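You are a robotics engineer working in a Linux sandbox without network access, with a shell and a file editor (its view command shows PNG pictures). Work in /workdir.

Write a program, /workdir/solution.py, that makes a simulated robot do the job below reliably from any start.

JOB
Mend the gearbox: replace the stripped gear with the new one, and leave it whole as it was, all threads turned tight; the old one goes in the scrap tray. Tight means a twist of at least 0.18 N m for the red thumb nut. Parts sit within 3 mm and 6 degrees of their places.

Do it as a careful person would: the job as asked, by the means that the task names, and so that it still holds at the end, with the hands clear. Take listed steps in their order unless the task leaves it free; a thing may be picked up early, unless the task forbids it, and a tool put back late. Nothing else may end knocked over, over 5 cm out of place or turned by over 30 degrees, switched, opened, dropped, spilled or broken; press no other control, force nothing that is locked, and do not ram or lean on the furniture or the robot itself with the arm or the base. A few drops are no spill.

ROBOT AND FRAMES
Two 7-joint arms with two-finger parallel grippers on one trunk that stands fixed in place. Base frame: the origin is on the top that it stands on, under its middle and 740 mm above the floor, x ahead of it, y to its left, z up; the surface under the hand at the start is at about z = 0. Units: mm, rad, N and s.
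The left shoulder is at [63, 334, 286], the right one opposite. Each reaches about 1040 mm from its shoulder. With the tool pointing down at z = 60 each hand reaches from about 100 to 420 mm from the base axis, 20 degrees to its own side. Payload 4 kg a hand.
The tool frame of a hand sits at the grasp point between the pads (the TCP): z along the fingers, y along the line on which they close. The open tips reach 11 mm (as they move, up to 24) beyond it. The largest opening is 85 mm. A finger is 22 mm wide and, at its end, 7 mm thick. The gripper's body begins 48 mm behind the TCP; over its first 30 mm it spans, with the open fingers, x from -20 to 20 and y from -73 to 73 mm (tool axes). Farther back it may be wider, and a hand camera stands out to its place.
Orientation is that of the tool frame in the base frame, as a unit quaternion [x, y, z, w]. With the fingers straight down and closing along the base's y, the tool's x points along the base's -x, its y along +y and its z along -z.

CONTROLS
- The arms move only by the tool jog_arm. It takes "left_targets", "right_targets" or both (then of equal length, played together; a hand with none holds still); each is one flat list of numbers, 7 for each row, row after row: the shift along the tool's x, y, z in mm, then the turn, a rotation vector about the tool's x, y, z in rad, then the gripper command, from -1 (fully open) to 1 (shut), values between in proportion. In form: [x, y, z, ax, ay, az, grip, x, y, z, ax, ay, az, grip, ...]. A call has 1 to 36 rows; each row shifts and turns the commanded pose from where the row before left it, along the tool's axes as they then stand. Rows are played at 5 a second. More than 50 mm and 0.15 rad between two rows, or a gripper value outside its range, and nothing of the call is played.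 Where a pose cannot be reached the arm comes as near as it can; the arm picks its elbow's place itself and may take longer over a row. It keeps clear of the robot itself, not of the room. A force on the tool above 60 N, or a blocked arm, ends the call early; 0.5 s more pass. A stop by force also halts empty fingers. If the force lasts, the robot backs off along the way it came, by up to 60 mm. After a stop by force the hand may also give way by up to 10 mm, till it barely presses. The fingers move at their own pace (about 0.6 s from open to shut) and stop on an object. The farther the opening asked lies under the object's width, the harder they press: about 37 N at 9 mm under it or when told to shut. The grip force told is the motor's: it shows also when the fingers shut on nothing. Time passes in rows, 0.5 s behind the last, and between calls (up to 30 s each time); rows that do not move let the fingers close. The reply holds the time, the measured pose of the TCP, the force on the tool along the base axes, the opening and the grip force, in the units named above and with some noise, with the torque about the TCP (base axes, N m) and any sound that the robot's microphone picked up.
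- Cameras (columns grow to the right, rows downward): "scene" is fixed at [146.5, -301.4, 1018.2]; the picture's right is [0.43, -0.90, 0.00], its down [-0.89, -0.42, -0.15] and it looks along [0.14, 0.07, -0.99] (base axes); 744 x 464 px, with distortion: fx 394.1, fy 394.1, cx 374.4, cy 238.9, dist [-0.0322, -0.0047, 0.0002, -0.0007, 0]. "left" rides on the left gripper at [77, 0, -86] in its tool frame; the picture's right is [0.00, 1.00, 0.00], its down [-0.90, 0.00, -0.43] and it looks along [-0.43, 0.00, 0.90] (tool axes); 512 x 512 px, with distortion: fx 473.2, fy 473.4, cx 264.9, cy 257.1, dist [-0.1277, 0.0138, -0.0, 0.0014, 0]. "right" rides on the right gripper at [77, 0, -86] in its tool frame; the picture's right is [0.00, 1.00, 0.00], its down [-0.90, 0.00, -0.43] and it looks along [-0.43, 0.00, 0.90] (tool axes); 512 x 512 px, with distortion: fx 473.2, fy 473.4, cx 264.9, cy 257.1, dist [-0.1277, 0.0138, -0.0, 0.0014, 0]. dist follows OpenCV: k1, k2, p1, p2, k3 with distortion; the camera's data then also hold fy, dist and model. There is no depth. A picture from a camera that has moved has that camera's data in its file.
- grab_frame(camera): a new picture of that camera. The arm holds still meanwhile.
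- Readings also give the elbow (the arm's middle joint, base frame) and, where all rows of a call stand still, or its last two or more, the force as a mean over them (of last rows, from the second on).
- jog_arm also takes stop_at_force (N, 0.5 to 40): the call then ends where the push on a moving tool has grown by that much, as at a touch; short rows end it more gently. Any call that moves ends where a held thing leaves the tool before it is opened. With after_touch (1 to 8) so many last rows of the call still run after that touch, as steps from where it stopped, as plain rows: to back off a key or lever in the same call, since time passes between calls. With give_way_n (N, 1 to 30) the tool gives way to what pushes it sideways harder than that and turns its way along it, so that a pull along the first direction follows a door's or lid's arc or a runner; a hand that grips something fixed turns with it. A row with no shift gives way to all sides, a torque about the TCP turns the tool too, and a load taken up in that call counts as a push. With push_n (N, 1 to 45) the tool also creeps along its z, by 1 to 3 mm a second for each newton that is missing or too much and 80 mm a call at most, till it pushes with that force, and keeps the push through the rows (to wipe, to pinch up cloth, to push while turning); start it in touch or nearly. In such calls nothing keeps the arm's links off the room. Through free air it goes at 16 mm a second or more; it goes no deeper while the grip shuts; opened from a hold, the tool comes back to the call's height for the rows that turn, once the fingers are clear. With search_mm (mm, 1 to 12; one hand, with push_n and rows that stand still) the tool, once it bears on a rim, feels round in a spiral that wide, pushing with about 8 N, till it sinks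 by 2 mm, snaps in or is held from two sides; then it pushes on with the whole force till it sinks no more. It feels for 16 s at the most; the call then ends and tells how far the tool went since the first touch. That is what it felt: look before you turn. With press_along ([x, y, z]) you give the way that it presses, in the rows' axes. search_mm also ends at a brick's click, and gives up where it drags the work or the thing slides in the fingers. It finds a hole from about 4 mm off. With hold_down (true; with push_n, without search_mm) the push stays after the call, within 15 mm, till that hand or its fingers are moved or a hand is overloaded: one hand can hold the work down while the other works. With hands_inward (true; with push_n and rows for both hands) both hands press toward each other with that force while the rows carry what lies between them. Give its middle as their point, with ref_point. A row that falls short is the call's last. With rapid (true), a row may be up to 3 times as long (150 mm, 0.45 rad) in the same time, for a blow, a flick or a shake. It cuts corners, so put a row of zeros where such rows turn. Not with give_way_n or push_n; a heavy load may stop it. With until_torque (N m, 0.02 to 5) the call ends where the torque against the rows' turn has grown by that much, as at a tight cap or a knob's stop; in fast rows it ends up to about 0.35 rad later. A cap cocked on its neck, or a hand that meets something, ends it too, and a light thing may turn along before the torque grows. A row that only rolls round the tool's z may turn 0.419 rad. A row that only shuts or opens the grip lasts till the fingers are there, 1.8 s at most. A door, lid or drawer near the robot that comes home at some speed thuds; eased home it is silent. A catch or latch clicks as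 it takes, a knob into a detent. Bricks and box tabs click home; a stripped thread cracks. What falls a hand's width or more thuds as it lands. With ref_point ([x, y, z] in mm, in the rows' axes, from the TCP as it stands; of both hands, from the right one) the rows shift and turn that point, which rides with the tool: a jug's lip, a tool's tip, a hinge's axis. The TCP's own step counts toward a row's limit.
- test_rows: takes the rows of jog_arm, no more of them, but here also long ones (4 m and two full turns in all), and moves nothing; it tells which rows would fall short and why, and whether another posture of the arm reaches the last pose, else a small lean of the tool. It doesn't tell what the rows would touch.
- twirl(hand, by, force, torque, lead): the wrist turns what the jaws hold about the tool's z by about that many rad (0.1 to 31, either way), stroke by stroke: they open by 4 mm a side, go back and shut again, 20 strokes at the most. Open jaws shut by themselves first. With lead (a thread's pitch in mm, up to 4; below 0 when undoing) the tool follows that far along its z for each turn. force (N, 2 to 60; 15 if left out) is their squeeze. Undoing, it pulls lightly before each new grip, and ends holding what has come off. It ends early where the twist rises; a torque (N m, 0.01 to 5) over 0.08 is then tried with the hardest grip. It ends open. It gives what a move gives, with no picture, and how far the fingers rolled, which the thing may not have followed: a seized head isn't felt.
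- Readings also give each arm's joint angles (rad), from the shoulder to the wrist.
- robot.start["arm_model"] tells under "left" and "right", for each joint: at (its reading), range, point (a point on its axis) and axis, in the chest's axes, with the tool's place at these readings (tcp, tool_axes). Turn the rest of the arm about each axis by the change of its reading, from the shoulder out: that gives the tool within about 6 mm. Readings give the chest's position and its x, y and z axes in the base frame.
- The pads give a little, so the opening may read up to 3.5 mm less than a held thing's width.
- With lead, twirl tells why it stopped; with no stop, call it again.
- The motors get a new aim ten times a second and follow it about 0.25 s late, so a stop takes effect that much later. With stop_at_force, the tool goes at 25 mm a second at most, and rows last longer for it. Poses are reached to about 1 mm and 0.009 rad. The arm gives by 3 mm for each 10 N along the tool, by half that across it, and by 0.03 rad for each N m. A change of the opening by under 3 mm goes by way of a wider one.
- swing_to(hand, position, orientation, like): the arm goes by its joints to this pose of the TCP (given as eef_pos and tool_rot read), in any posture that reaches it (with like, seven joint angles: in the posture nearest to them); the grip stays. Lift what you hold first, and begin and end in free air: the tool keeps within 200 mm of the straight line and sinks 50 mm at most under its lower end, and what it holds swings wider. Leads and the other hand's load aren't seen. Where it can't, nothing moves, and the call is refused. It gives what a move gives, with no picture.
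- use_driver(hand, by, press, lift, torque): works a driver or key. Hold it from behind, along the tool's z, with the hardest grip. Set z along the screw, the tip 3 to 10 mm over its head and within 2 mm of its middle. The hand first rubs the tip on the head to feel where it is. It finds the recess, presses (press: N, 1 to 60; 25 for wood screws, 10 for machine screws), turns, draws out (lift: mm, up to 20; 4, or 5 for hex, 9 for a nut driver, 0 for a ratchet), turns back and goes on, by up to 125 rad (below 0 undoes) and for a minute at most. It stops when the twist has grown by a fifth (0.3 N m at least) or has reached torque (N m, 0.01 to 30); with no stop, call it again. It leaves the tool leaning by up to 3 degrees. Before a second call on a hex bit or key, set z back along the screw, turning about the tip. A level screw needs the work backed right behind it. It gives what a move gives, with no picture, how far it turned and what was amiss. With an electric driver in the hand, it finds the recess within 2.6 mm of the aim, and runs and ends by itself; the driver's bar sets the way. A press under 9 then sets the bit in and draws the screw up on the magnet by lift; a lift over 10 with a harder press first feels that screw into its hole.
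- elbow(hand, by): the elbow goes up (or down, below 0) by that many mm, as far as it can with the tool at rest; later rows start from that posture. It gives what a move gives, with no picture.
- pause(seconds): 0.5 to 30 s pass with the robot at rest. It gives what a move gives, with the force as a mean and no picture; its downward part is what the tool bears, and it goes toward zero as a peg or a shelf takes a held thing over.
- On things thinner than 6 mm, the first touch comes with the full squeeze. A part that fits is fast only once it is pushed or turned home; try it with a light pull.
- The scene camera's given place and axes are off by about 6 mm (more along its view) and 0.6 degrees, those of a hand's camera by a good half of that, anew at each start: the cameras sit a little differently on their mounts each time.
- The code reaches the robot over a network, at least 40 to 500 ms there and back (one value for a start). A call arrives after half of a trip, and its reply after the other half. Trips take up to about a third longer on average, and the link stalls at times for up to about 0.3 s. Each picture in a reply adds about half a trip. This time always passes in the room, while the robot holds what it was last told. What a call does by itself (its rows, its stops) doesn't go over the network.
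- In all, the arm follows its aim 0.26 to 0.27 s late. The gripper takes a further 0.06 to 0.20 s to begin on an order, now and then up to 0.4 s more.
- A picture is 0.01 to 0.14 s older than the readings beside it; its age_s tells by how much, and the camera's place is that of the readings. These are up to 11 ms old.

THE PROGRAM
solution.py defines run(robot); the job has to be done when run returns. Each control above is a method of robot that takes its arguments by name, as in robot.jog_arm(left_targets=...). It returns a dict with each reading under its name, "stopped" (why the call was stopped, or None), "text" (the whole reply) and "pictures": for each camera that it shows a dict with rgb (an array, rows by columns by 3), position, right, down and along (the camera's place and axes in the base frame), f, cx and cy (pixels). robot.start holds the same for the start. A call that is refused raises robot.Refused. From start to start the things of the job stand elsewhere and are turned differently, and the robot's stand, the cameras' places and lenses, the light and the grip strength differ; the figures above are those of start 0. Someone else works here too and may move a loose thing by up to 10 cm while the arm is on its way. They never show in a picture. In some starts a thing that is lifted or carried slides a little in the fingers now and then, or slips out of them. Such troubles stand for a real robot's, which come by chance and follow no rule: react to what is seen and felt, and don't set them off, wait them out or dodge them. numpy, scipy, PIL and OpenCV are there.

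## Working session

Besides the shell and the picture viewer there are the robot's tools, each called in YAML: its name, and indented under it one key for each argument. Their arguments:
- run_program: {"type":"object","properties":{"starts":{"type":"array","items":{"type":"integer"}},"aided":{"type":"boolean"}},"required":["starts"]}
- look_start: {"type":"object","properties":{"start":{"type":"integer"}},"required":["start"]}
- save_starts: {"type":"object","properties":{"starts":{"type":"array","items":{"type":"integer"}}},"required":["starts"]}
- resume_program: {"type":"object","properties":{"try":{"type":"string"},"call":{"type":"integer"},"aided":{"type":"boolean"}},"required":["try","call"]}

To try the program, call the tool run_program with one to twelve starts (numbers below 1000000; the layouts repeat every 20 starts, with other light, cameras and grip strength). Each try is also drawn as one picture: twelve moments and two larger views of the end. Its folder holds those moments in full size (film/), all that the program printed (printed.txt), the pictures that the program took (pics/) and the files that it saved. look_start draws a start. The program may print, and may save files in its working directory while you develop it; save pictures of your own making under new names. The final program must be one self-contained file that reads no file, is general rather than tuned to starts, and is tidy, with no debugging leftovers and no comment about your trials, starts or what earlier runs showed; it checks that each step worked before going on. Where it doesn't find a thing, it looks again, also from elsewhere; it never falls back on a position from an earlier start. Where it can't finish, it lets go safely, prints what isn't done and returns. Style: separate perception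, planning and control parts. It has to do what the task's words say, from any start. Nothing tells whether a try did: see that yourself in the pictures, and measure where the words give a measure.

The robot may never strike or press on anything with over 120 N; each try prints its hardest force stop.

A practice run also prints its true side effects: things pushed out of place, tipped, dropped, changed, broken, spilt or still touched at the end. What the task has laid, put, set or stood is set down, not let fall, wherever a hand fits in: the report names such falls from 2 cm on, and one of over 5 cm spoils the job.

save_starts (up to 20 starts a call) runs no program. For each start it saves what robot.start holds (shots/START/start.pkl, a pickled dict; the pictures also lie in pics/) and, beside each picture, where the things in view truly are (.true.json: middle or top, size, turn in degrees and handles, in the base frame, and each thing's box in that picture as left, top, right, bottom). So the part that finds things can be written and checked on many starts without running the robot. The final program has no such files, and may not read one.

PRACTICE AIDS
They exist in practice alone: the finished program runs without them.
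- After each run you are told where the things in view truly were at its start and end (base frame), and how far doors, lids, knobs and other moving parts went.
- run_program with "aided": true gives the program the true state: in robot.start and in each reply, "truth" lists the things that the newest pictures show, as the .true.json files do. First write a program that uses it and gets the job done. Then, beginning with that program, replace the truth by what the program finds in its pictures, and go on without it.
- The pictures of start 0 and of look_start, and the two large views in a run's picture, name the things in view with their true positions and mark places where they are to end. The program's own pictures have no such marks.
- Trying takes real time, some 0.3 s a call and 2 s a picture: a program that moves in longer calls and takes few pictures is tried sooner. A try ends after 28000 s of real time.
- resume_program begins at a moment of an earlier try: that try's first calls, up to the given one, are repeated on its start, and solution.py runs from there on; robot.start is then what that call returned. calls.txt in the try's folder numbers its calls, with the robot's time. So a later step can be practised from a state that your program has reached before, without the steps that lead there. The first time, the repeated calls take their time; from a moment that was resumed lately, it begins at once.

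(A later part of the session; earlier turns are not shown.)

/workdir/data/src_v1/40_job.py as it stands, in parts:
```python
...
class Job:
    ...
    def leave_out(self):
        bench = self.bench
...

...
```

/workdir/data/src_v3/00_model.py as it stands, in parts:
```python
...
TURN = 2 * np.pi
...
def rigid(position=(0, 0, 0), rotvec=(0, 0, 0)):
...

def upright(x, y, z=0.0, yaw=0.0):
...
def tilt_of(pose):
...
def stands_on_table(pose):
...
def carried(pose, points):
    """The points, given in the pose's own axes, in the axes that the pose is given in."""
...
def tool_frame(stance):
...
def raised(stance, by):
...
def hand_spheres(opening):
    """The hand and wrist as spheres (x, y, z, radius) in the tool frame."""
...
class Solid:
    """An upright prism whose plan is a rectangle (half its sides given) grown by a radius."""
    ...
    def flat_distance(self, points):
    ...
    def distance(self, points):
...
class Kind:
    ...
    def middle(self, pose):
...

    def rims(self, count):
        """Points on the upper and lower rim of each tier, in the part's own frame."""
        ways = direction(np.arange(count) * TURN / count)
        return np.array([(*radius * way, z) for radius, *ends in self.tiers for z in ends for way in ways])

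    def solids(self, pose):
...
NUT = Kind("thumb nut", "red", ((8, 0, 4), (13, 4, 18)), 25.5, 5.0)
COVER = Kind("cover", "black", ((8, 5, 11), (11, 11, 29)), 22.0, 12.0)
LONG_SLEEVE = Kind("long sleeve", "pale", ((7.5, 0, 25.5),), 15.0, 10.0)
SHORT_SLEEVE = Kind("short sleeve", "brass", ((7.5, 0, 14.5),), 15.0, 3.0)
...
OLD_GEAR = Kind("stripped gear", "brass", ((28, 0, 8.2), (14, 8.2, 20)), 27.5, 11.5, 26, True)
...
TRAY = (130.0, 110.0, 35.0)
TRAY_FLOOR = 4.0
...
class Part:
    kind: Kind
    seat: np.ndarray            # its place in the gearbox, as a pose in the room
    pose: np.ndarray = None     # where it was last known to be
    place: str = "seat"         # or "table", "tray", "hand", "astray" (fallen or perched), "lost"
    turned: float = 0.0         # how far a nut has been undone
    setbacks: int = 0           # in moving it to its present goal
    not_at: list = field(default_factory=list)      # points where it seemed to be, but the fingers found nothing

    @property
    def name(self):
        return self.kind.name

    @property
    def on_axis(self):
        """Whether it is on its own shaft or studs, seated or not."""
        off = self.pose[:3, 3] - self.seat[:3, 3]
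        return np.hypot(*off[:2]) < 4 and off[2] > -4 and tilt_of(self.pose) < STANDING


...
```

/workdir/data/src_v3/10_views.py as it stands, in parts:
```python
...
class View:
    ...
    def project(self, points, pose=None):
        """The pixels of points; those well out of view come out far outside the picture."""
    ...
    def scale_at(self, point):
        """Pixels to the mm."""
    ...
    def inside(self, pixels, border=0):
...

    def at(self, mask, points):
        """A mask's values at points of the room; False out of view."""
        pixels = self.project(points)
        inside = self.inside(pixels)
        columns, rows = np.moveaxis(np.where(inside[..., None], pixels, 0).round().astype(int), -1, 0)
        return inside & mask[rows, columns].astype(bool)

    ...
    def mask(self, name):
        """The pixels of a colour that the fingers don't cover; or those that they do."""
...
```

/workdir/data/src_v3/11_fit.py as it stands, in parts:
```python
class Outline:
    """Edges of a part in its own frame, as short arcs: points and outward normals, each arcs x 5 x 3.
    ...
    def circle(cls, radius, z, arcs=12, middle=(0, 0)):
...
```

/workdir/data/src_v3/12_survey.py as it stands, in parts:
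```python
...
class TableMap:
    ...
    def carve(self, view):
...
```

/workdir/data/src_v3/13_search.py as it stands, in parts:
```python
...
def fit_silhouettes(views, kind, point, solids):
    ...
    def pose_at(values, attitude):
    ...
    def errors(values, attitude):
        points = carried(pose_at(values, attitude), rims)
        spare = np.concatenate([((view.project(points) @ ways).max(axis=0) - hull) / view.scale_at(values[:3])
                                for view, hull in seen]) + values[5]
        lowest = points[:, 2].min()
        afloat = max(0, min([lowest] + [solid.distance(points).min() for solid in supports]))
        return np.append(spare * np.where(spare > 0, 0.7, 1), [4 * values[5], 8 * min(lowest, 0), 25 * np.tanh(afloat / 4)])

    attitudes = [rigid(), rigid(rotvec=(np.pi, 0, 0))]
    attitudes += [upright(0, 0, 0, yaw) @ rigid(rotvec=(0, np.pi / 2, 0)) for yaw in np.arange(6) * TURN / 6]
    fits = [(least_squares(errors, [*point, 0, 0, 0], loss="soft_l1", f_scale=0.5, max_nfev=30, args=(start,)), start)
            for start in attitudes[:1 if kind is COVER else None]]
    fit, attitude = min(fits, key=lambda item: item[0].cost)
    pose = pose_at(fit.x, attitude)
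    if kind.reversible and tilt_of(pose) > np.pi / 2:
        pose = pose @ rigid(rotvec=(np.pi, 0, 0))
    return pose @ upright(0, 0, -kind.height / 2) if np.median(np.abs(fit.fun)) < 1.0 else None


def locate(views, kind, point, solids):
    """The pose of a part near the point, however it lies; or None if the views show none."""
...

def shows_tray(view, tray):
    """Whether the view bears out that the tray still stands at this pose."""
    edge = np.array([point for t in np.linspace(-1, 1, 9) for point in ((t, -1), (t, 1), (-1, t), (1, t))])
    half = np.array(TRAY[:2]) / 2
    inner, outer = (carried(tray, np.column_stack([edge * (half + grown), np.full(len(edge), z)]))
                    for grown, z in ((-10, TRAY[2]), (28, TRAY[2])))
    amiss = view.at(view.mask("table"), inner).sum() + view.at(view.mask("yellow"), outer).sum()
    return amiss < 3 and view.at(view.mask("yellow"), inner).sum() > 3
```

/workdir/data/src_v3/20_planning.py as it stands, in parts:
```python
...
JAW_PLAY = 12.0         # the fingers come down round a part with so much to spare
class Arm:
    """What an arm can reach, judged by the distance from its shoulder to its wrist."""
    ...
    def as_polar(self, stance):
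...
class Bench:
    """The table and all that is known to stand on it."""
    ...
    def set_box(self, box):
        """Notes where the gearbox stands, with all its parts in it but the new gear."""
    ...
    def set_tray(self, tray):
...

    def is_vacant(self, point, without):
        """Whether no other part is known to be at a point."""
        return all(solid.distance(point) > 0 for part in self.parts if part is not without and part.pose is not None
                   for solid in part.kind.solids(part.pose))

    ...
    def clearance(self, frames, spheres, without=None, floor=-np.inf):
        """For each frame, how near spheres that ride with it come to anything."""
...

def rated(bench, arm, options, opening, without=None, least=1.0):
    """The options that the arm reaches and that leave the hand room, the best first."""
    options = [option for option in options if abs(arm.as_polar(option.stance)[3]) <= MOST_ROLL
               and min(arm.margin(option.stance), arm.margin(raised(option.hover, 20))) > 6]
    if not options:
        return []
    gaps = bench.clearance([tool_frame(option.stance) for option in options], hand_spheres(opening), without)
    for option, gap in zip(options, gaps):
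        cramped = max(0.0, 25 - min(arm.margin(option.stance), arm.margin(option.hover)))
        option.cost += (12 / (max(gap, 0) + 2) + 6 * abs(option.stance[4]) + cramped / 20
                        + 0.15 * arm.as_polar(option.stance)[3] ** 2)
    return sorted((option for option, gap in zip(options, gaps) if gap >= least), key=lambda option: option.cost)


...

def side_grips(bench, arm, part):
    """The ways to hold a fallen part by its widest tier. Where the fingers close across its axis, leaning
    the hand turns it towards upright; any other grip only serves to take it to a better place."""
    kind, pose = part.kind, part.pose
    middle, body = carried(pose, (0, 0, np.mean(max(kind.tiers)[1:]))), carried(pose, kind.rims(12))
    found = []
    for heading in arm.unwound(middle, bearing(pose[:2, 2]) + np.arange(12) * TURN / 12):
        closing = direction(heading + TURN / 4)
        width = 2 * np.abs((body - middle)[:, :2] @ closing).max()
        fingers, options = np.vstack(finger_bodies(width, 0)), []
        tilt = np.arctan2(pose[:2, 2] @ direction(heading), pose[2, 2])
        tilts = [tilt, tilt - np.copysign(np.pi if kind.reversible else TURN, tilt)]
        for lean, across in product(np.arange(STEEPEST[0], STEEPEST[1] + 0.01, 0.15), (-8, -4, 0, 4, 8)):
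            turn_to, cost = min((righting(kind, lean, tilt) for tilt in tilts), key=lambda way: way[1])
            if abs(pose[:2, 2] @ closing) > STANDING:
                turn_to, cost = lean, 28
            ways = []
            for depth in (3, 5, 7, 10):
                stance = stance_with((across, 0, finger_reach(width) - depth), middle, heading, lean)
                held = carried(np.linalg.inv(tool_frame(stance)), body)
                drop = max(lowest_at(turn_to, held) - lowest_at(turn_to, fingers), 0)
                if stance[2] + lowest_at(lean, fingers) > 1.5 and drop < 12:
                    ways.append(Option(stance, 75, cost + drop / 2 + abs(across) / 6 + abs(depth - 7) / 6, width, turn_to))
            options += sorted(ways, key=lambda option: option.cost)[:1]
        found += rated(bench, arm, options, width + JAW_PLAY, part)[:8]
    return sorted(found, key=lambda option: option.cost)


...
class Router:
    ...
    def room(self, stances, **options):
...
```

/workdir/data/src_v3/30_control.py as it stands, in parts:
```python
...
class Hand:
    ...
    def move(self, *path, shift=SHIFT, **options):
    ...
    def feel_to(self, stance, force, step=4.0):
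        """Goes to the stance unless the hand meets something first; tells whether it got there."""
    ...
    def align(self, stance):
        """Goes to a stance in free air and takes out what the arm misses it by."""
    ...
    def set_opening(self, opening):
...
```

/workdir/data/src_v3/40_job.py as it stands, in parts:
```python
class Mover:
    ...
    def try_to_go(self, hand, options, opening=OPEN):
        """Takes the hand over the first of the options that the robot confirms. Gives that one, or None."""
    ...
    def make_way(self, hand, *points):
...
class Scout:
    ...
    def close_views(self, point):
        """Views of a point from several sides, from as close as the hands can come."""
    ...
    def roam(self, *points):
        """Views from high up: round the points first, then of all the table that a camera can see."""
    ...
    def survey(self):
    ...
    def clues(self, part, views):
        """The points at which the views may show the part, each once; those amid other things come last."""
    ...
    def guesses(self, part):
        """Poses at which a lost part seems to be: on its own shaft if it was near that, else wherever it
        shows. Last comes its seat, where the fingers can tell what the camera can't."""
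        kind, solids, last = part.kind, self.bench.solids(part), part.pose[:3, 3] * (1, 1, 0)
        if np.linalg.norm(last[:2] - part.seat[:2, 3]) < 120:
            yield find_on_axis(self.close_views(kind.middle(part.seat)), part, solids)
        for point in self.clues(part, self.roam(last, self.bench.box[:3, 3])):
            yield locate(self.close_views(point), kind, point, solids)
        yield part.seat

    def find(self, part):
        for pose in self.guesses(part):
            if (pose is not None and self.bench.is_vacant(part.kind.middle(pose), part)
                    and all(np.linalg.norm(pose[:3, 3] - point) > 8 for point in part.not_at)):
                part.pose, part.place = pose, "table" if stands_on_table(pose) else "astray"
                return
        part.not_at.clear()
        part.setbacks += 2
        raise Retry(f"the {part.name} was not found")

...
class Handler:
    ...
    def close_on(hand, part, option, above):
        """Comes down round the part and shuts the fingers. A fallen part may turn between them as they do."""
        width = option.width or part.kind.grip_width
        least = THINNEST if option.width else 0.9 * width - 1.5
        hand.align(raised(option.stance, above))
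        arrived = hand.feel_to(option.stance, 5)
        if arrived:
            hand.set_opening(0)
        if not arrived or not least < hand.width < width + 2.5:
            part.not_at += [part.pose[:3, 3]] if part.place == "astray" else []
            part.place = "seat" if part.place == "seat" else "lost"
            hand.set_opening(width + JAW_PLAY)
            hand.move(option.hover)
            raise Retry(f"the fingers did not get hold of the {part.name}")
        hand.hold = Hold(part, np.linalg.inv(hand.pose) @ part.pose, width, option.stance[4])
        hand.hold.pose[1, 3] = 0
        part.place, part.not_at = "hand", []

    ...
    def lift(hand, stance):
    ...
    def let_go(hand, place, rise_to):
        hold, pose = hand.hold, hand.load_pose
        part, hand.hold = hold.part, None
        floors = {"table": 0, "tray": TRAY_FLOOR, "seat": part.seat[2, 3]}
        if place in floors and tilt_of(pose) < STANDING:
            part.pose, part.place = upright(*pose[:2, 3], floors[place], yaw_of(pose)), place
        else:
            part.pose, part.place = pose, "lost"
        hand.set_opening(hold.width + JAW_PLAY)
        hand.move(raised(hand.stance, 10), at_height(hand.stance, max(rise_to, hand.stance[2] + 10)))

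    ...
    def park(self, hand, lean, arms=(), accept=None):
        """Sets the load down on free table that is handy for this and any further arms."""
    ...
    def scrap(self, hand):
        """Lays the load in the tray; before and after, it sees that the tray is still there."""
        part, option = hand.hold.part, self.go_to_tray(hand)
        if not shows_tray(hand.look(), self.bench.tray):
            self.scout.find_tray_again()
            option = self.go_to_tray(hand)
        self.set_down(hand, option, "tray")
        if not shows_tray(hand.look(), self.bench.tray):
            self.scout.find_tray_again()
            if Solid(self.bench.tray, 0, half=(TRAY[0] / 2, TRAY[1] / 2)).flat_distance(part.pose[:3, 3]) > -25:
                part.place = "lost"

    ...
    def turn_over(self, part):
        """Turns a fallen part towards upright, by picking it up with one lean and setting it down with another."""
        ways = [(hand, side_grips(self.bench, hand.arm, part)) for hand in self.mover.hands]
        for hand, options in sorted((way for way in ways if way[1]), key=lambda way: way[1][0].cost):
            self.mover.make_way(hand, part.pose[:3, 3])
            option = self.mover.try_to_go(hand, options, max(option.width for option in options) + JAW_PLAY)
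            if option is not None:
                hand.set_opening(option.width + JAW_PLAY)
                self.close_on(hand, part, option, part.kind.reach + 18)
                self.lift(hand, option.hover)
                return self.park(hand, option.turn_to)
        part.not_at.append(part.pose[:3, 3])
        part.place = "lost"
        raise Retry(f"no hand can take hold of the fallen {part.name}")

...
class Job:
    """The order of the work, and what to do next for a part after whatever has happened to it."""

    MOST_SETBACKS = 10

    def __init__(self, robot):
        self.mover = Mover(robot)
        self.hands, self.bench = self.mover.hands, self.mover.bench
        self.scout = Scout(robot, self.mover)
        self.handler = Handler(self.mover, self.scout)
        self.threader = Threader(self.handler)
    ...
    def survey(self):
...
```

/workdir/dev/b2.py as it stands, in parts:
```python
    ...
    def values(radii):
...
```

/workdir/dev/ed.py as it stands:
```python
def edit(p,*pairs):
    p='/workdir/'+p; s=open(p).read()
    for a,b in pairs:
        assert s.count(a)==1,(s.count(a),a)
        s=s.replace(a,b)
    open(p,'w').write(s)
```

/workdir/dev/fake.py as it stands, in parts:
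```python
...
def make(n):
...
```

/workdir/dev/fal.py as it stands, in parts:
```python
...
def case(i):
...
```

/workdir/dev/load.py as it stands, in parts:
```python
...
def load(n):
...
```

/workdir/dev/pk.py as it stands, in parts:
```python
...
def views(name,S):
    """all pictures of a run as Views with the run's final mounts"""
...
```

```bash
cd /workdir/dev; python3 - <<'EOF'
from ed import edit
edit('src/10_views.py',('''    def at(self, mask, points):
        """A mask's values at points of the room; False out of view."""''','''    def at(self, mask, points):
        """A mask's values at points of the room; nought out of view."""'''),
('return inside & mask[rows, columns].astype(bool)','return inside * mask[rows, columns]'))
edit('src/13_search.py',('''        afloat = max(0, min([lowest] + [solid.distance(points).min() for solid in supports]))
''','''        gaps = [max(solid.distance(points).min(), solid.flat_distance(values[:3])) for solid in supports]
        afloat = max(0, min([lowest, *gaps]))
'''),
('''def shows_tray(view, tray):''','''def find_in_tray(views, tray):
    """The rough pose of the stripped gear if it lies in the tray, where it shows as a less yellow disc; or None."""
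    spots = carried(tray, [(x, y, TRAY_FLOOR + 10) for x in range(-36, 37, 4) for y in range(-26, 27, 4)])
    circles = [spots[:, None] + Outline.circle(radius, 0).points.reshape(-1, 3) for radius in (18, 34)]
    for view in views:
        red, green, blue = np.moveaxis(np.log(cv2.GaussianBlur(view.image, (0, 0), 1.0) + 4), 2, 0)
        yellowness = view.mask("brass") * (green - blue) / np.maximum(red - blue, 0.2)
        disc, ring = (view.at(yellowness, points) for points in circles)
        contrast = np.percentile(ring, 35, axis=1) - np.percentile(np.where(disc > 0, disc, 1), 70, axis=1)
        if contrast.max() > 0.05:
            return upright(*spots[np.argmax(contrast), :2], TRAY_FLOOR)
    return None


def shows_tray(view, tray):'''))
EOF
cat > b3.py <<'EOF'
from fal import *
import glob,os
for f in sorted(glob.glob('../data/r029/*.pk')):
    run=os.path.basename(f)[:-3]; P=views(run,S); full=[]; empty=[]
    for p in P:
        v=p['view']
        if p['tray'] is None or p['cam']=='scene' or p['load']: continue
        T=[t for t in p['truth'] if t['name']=='scrap tray' and 'centre' in t]
        if not T or np.linalg.norm(np.array(T[0]['centre'][:2])-p['tray'][:2,3])>8: continue
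        if v.scale_at(p['tray'][:3,3])<1.1 or not v.inside(v.project(p['tray'][:3,3]),60): continue
        G=[t for t in p['truth'] if t['name']=='stripped gear' and np.linalg.norm(np.array(t['centre'][:2])-p['tray'][:2,3])<50]
        (full if G else empty).append(find_in_tray([v],p['tray']) is not None); v._masks.clear()
    print(run,'full',sum(full),len(full),'empty',sum(empty),len(empty),flush=True)
EOF
python3 b3.py & python3 a2.py $(seq 108 142) 58 11 17 | grep -v "t 0 .*tilt 0 $"; wait
```

```text
029_start60 full 0 2 empty 0 4
029_start61 full 10 10 empty 0 1
029_start62 full 3 5 empty 0 7
029_start63 full 65 82 empty 0 0
029_start64 full 27 27 empty 0 0
029_start66 full 6 6 empty 0 0
029_start68 full 0 0 empty 0 16
029_start71 full 0 2 empty 0 0
029_start73 full 30 30 empty 0 7
029_start74 full 10 10 empty 0 0
029_start76 full 0 0 empty 0 39
029_start78 full 11 23 empty 0 5
109 029_start60 long sleeve [227.0, -241.0, 7.0] t 90 5 -> d [-0.3  0.1  1. ] tilt 88 
110 029_start60 long sleeve [173.0, -231.0, 13.0] t 180 5 -> d [ 0.1 -0.1 -0.2] tilt 0 
111 029_start61 stripped gear [355.0, -465.0, 10.0] t 0 5 -> d [-2.   1.5  0. ] tilt 0 BAD
112 029_start61 new gear [272.0, -117.0, 12.0] t 4 5 -> d [-0.6 -0.6 -2. ] tilt 0 
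113 029_start61 green gear [341.0, -183.0, 12.0] t 169 5 -> d [-0.1 -0.   0.5] tilt 169 
114 029_start61 green gear [334.0, -183.0, 12.0] t 170 5 -> d [ 0.3 -0.3  0.2] tilt 170 
120 029_start63 long sleeve [150.0, -171.0, 10.0] t 105 5 -> d [-0.9 -8.8 -1.6] tilt 86 BAD
121 029_start64 thumb nut [338.0, -51.0, 9.0] t 180 5 -> d [ 0.1  0.1 -0.1] tilt 180 
122 029_start64 thumb nut [314.0, -114.0, 13.0] t 90 5 -> d [-0.1  0.   0.1] tilt 89 
127 029_start71 long sleeve [140.0, -210.0, 7.0] t 90 5 -> d [-0.4 -0.3  2.6] tilt 80 BAD
130 029_start73 short sleeve [317.0, -46.0, 7.0] t 90 5 -> d [-0.   0.1  0.6] tilt 89 
131 029_start73 short sleeve [344.0, -39.0, 7.0] t 180 5 -> d [0.2 0.2 0.2] tilt 0 
134 029_start74 stripped gear [371.0, -208.0, 18.0] t 19 5 -> d [-0.5  1.1  1.1] tilt 21 
136 029_start74 short sleeve [242.0, -230.0, 25.0] t 90 5 -> d [ 0.3 -0.4  1. ] tilt 89 
138 029_start76 green gear [297.0, 67.0, 13.0] t 168 5 -> d [0.8 0.4 0.2] tilt 165 
139 029_start78 short sleeve [353.0, -1.0, 7.0] t 90 5 -> d [-0.2  0.1  0.6] tilt 89 
140 029_start78 short sleeve [340.0, -58.0, 7.0] t 90 5 -> d [0.6 0.  0.5] tilt 90 
141 029_start78 orange gear [192.0, 179.0, 16.0] t 123 5 -> d [-0.3 -0.   1.9] tilt 122 
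58 027_start45 green gear [497.0, 178.0, 10.0] t 180 5 -> d [ 0.3  0.2 -0. ] tilt 180 
11 025_start16 thumb nut [249.0, 304.0, 9.0] t 0 5 -> d [ 1.3 -1.   6.3] tilt 0 BAD
bad 4 cpu 70
```

```bash
cd /workdir/dev; python3 - <<'EOF'
from ed import edit
edit('src/20_planning.py',('def side_grips(bench, arm, part):','def side_grips(bench, arm, part, play, least):'),
('found += rated(bench, arm, options, width + JAW_PLAY, part)[:8]','found += rated(bench, arm, options, width + play, part, least)[:8]'))
EOF
cat > q5.py <<'EOF'
from fake import *
def lying(kind,xy,z,tilt,yaw):
    P=upright(0,0,0,yaw)@rigid(rotvec=(0,tilt,0)); P[:3,3]=[*(xy-kind.middle(P)[:2]),z-carried(P,kind.rims(24))[:,2].min()]; return P
F,J,d=make(int(sys.argv[1])); J.survey(); B=J.bench; rng=np.random.default_rng(int(sys.argv[1]))
for p in B.parts:
    if p.kind in (NUT,COVER,LONG_SLEEVE,SHORT_SLEEVE): p.place='hand'
for kind,where in product((LONG_SLEEVE,SHORT_SLEEVE),('plate','beside')):
    part=B.part(kind); res=[]; t0=time.time()
    while len(res)<16:
        xy=carried(B.box,(rng.uniform(-135,135),rng.uniform(-95,95),0))[:2]; loc=carried(np.linalg.inv(B.box),(*xy,0))
        on=abs(loc[0])<103 and abs(loc[1])<48
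        if on!=(where=='plate'): continue
        P=lying(kind,xy,20.1*on,np.pi/2,rng.uniform(0,TURN)); pts=carried(P,np.vstack([kind.rims(24),kind.rims(24)*[1,1,.5]])); gap=min(s.distance(pts).min() for s in B.solids(part)[4*on:])
        if gap<-0.5 or gap>8: continue
        part.pose,part.place=P,'astray'; r=[]
        for play,least in ((12,1),(5,1),(5,-1.5),(4,-3)):
            r.append(any(side_grips(B,h.arm,part,play,least) for h in J.hands))
            if r[-1]: r+=[True]*(4-len(r)); break
        res.append(r)
    part.place='hand'; print(kind.name,where,np.sum(res,axis=0),'of',len(res),'cpu %.0f'%(time.time()-t0),flush=True)
EOF
python3 q5.py 8 > /tmp/q0.txt & python3 q5.py 9; wait; cat /tmp/q0.txt; sed -n '/^def housing_solids/,/^def tray/p' ../src/00_model.py >/dev/null
```

```text
long sleeve plate [ 7  7 13 15] of 16 cpu 44
long sleeve beside [13 13 13 15] of 16 cpu 18
short sleeve plate [ 7  7 10 14] of 16 cpu 57
short sleeve beside [14 14 16 16] of 16 cpu 15
long sleeve plate [ 7  8  9 11] of 16 cpu 37
long sleeve beside [10 12 14 15] of 16 cpu 14
short sleeve plate [ 6  6 11 13] of 16 cpu 42
short sleeve beside [14 15 16 16] of 16 cpu 12
```

```bash
cd /workdir/dev; python3 - <<'EOF'
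from ed import edit
edit('src/00_model.py',('''    not_at: list = field(default_factory=list)      # points where it seemed to be, but the fingers found nothing
''','''    not_at: list = field(default_factory=list)      # points where it seemed to be, but the fingers found nothing
    misses: list = field(default_factory=list)      # stances at which they failed to get hold of it
'''))
edit('src/20_planning.py',('''def rated(bench, arm, options, opening, without=None, least=1.0):
    """The options that the arm reaches and that leave the hand room, the best first."""''','''def rated(bench, arm, options, opening, part=None, least=1.0):
    """The options that the arm reaches and that leave the hand room beside all but the part, the best first."""'''),
('''hand_spheres(opening), without)
    for option, gap in zip(options, gaps):
''','''hand_spheres(opening), part)
    for option, gap in zip(options, gaps):
        missed = sum((np.abs(option.stance - miss) < (15, 15, 15, 0.3, 0.4)).all() for miss in part.misses) if part else 0
'''),
('''        option.cost += (12 / (max(gap, 0) + 2) + 6 * abs(option.stance[4]) + cramped / 20
                        + 0.15 * arm.as_polar(option.stance)[3] ** 2)''','''        option.cost += (12 / (max(gap, 0) + 2) + 12 * max(-gap, 0) + 6 * abs(option.stance[4]) + cramped / 20
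                        + 0.15 * arm.as_polar(option.stance)[3] ** 2 + 15 * missed * (part is not None and part.place == "astray"))'''))
edit('src/20_planning.py',('''        missed = sum((np.abs(option.stance - miss) < (15, 15, 15, 0.3, 0.4)).all() for miss in part.misses) if part else 0
''','''        missed = sum((np.abs(option.stance - miss) < (15, 15, 15, 0.3, 0.4)).all() for miss in part.misses) if part else 0
'''),(' + 15 * missed * (part is not None and part.place == "astray"))',' + 15 * missed)'),
('''    the hand turns it towards upright; any other grip only serves to take it to a better place."""''','''    the hand turns it towards upright; any other grip only serves to take it to a better place.
    The fingers come down with this play, and with the least room."""'''))
edit('src/40_job.py',('''        hand.align(raised(option.stance, above))
        arrived = hand.feel_to(option.stance, 5)
''','''        hand.align(raised(option.stance, above))
        opening, arrived = hand.opening, hand.feel_to(option.stance, 5)
'''),
('''            part.not_at += [part.pose[:3, 3]] if part.place == "astray" else []
''','''            if part.place == "astray":
                part.misses.append(option.stance)
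                part.not_at += [part.pose[:3, 3]] * (arrived or len(part.misses) % 2 == 0)
'''),
('''            hand.set_opening(width + JAW_PLAY)
            hand.move(option.hover)
            raise''','''            hand.set_opening(opening)
            hand.move(option.hover)
            raise'''),
('part.place, part.not_at = "hand", []','part.place, part.not_at, part.misses = "hand", [], []'),
('''        ways = [(hand, side_grips(self.bench, hand.arm, part)) for hand in self.mover.hands]
        for hand, options in sorted((way for way in ways if way[1]), key=lambda way: way[1][0].cost):
            self.mover.make_way(hand, part.pose[:3, 3])
            option = self.mover.try_to_go(hand, options, max(option.width for option in options) + JAW_PLAY)
            if option is not None:
                hand.set_opening(option.width + JAW_PLAY)
                self.close_on(hand, part, option, part.kind.reach + 18)
                self.lift(hand, option.hover)
                return self.park(hand, option.turn_to)
''','''        for play, least in ((JAW_PLAY, 1.0), (5.0, -3.0)):
            ways = [(hand, side_grips(self.bench, hand.arm, part, play, least)) for hand in self.mover.hands]
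            for hand, options in sorted((way for way in ways if way[1]), key=lambda way: way[1][0].cost):
                self.mover.make_way(hand, part.pose[:3, 3])
                option = self.mover.try_to_go(hand, options, max(option.width for option in options) + play)
                if option is not None:
                    hand.set_opening(option.width + play)
                    self.close_on(hand, part, option, part.kind.reach + 18)
                    self.lift(hand, option.hover)
                    return self.park(hand, option.turn_to)
'''),
('''        hold, pose = hand.hold, hand.load_pose
        part, hand.hold = hold.part, None
''','''        hold, pose = hand.hold, hand.hold.part.kind.right_way_up(hand.load_pose)
        part, hand.hold = hold.part, None
'''),
('''        for point in self.clues(part, self.roam(last,''','''        if kind is OLD_GEAR and np.linalg.norm(last - self.bench.tray[:3, 3]) < 200:
            yield find_in_tray(self.close_views(self.bench.tray[:3, 3]), self.bench.tray)
        for point in self.clues(part, self.roam(last,'''),
('''        """Poses at which a lost part seems to be: on its own shaft if it was near that, else wherever it
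        shows.''','''        """Poses at which a lost part seems to be: on its shaft or in the tray if it was near, else wherever it
        shows.'''),
('''                part.pose, part.place = pose, "table" if stands_on_table(pose) else "astray"
''','''                part.pose, part.place = pose, "table" if stands_on_table(pose) else "astray"
                if part.kind is OLD_GEAR and self.bench.in_tray(part):
                    part.place = "tray"
'''),
('''            if Solid(self.bench.tray, 0, half=(TRAY[0] / 2, TRAY[1] / 2)).flat_distance(part.pose[:3, 3]) > -25:
''','''            if not self.bench.in_tray(part):
'''),
('MOST_SETBACKS = 10','MOST_SETBACKS = 12'))
edit('src/20_planning.py',('''    def is_vacant(self''','''    def in_tray(self, part):
        middle = carried(np.linalg.inv(self.tray), part.kind.middle(part.pose))
        return (np.abs(middle) < (TRAY[0] / 2 - 24, TRAY[1] / 2 - 24, TRAY[2])).all()

    def is_vacant(self'''))
edit('src/00_model.py',('''    def rims(self, count):''','''    def right_way_up(self, pose):
        """The pose; for a part that is the same at both ends, with its axis pointing up."""
        return pose @ rigid((0, 0, self.height), (np.pi, 0, 0)) if self.reversible and tilt_of(pose) > np.pi / 2 else pose

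    def rims(self, count):'''))
edit('src/13_search.py',('''    pose = pose_at(fit.x, attitude)
    if kind.reversible and tilt_of(pose) > np.pi / 2:
        pose = pose @ rigid(rotvec=(np.pi, 0, 0))
    return pose @ upright(0, 0, -kind.height / 2) if np.median(np.abs(fit.fun)) < 1.0 else None
''','''    pose = kind.right_way_up(pose_at(fit.x, attitude) @ upright(0, 0, -kind.height / 2))
    return pose if np.median(np.abs(fit.fun)) < 1.0 else None
'''))
EOF
cat > q6.py <<'EOF'
from fal import *
"""real map of a run, with its fallen cases"""
from load import load
import sys
def bench_for(run,B0):
    P=views(run,S); st=load(0)['start']; arms=[Arm(st['arm_model'][s],st['chest position']) for s in ('left','right')]
    B=Bench(arms)
    for p in P:
        if 'survey' in p['tag']: B.map.carve(p['view']); p['view']._masks.clear()
    B.set_box(B0.box); B.set_tray(B0.tray); B.parts=B0.parts
    g=[q for q in [p for p in P if 'survey' not in p['tag']][0]['parts'] if q[0]=='new gear'][0]; B.map.leave_out(Solid(g[2],0,28),20)
    return B,arms
if __name__=='__main__':
  for i in map(int,sys.argv[1:]):
    c,V,B0,part=case(i); B,arms=bench_for(c['run'],B0); true=np.array(c['truth']['centre'])
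    p=locate(V,part.kind,np.array([*true[:2],part.kind.height/2]),B.solids(part))
    if p is None: print(i,'None'); continue
    part.pose,part.place=p,'astray'; print(i,c['run'],part.name,true,c['truth']['tilt'],'mine',part.kind.middle(p),'t %.0f'%np.degrees(tilt_of(p)),'map',B.map.distance(true[None]))
    for play,least in ((12,1),(5,-3)):
        for a in arms:
            o=side_grips(B,a,part,play,least)
            if o: print('    ',play,len(o),o[0].stance,'cost %.1f width %.1f to %.2f'%(o[0].cost,o[0].width,o[0].turn_to),'gap',B.clearance([tool_frame(o[0].stance)],hand_spheres(o[0].width+play),part))
EOF
python3 q6.py 120 136 113 138 46 72 84
```

```text
120 029_start63 long sleeve [ 150. -171.   10.] 105 mine [ 149.09 -179.77    8.45] t 86 map [135.58]
136 029_start74 short sleeve [ 242. -230.   25.] 90 mine [ 242.26 -230.39   26.01] t 89 map [163.49]
     5 19 [ 238.63 -232.08   43.68   -2.71    0.  ] cost 65.3 width 15.0 to 0.00 gap [-2.86]
     5 4 [ 248.1  -222.05   45.38    0.96   -0.3 ] cost 70.8 width 20.2 to -0.30 gap [-2.8]
113 029_start61 green gear [ 341. -183.   12.] 169 mine [ 340.91 -183.03   12.46] t 169 map [146.26]
     12 48 [ 339.69 -187.94   30.71   -1.7    -0.45] cost 16.4 width 52.2 to 0.95 gap [5.29]
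     12 56 [ 344.65 -192.07   26.92   -1.18   -0.9 ] cost 14.6 width 51.6 to 1.05 gap [11.86]
     5 48 [ 339.69 -187.94   30.71   -1.7    -0.45] cost 15.9 width 52.2 to 0.95 gap [8.66]
     5 56 [ 344.65 -192.07   26.92   -1.18   -0.9 ] cost 14.7 width 51.6 to 1.05 gap [11.07]
138 029_start76 green gear [297.  67.  13.] 168 mine [297.77  67.42  13.22] t 165 map [107.89]
     12 48 [296.6   67.89  33.54   0.28  -0.3 ] cost 16.3 width 50.9 to 1.04 gap [5.29]
     12 64 [296.6   67.89  33.54   0.28  -0.3 ] cost 16.2 width 50.9 to 1.04 gap [5.29]
     5 48 [292.92  66.84  34.72   0.28  -0.3 ] cost 16.8 width 50.9 to 1.04 gap [6.08]
     5 64 [292.92  66.84  34.72   0.28  -0.3 ] cost 16.7 width 50.9 to 1.04 gap [6.08]
46 027_start42 short sleeve [414. 130.   7.] 90 mine [413.91 129.8    7.47] t 90 map [30.]
     12 19 [406.75 129.17  28.31  -3.05  -0.15] cost 32.8 width 14.5 to -0.15 gap [5.24]
     12 33 [403.83 134.5   27.56   2.71  -0.15] cost 32.6 width 20.1 to -0.15 gap [8.07]
     5 24 [406.75 129.17  28.31  -3.05  -0.15] cost 32.8 width 14.5 to -0.15 gap [5.24]
     5 43 [403.83 134.5   27.56   2.71  -0.15] cost 32.6 width 20.1 to -0.15 gap [8.07]
72 027_start47 short sleeve [367.  44.   7.] 90 mine [366.91  43.81   7.7 ] t 88 map [17.11]
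     12 18 [366.91  43.81  27.37  -2.94   0.  ] cost 30.8 width 14.9 to 0.00 gap [4.74]
     12 16 [366.91  43.81  27.37   3.34   0.  ] cost 31.0 width 14.9 to 0.00 gap [4.74]
     5 36 [362.99  43.03  27.37  -2.94   0.  ] cost 30.9 width 14.9 to 0.00 gap [8.53]
     5 30 [362.99  43.03  27.37   3.34   0.  ] cost 31.0 width 14.9 to 0.00 gap [8.53]
84 027_start52 long sleeve [364. 244.   7.] 90 mine [363.93 243.95   7.64] t 89 map [19.66]
     12 2 [355.   237.48  27.14  -2.51  -0.15] cost 33.1 width 29.6 to -0.15 gap [5.94]
     12 14 [360.78 243.63  28.62   3.25  -0.15] cost 32.0 width 25.7 to -0.15 gap [4.77]
     5 13 [355.   237.48  27.14  -2.51  -0.15] cost 33.0 width 29.6 to -0.15 gap [6.59]
     5 21 [360.78 243.63  28.62   3.25  -0.15] cost 32.0 width 25.7 to -0.15 gap [4.77]
```

```bash
cd /workdir; ls; wc -l src/*.py; ls dev; free -m
```

```text
data
dev
pics
runs
shots
solution.py
src
start0
   292 src/00_model.py
   155 src/10_views.py
   174 src/11_fit.py
   143 src/12_survey.py
   117 src/13_search.py
   485 src/20_planning.py
   197 src/30_control.py
   616 src/40_job.py
  2179 total
S.py
a.png
a1.py
a2.py
all0.png
all1.png
b.png
b1.py
b2.py
b3.py
build.py
c1.py
cal.pkl
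colours.py
d1.py
d2.py
d3.py
db.py
drop_exp.py
e1.py
e1d.py
e1s.py
e2.py
e3.py
e4.py
ed.py
f1.txt
f2.txt
fake.py
fal.py
g1.py
g2.py
h1.py
inject.py
ins_exp.py
keep.sh
lg.py
lib0.py
lib1.py
load.py
logging_wrap.py
m1.py
mk.sh
n1.py
oracle.py
p1.py
p2.py
p3.py
p4.py
p5.py
pk.py
q1.py
q2.py
q3.py
q4.py
q5.py
q6.py
room_exp.py
s1.py
sheet.py
show.py
survey_exp.py
swivel_exp.py
t1.py
t2.py
t3.py
t4.py
t5.py
v1.py
v2.py
v3.py
v4.py
v5.py
watch.py
               total        used        free      shared  buff/cache   available
Mem:            3987         397        2456          13        1395        3589
Swap:              0           0           0
```

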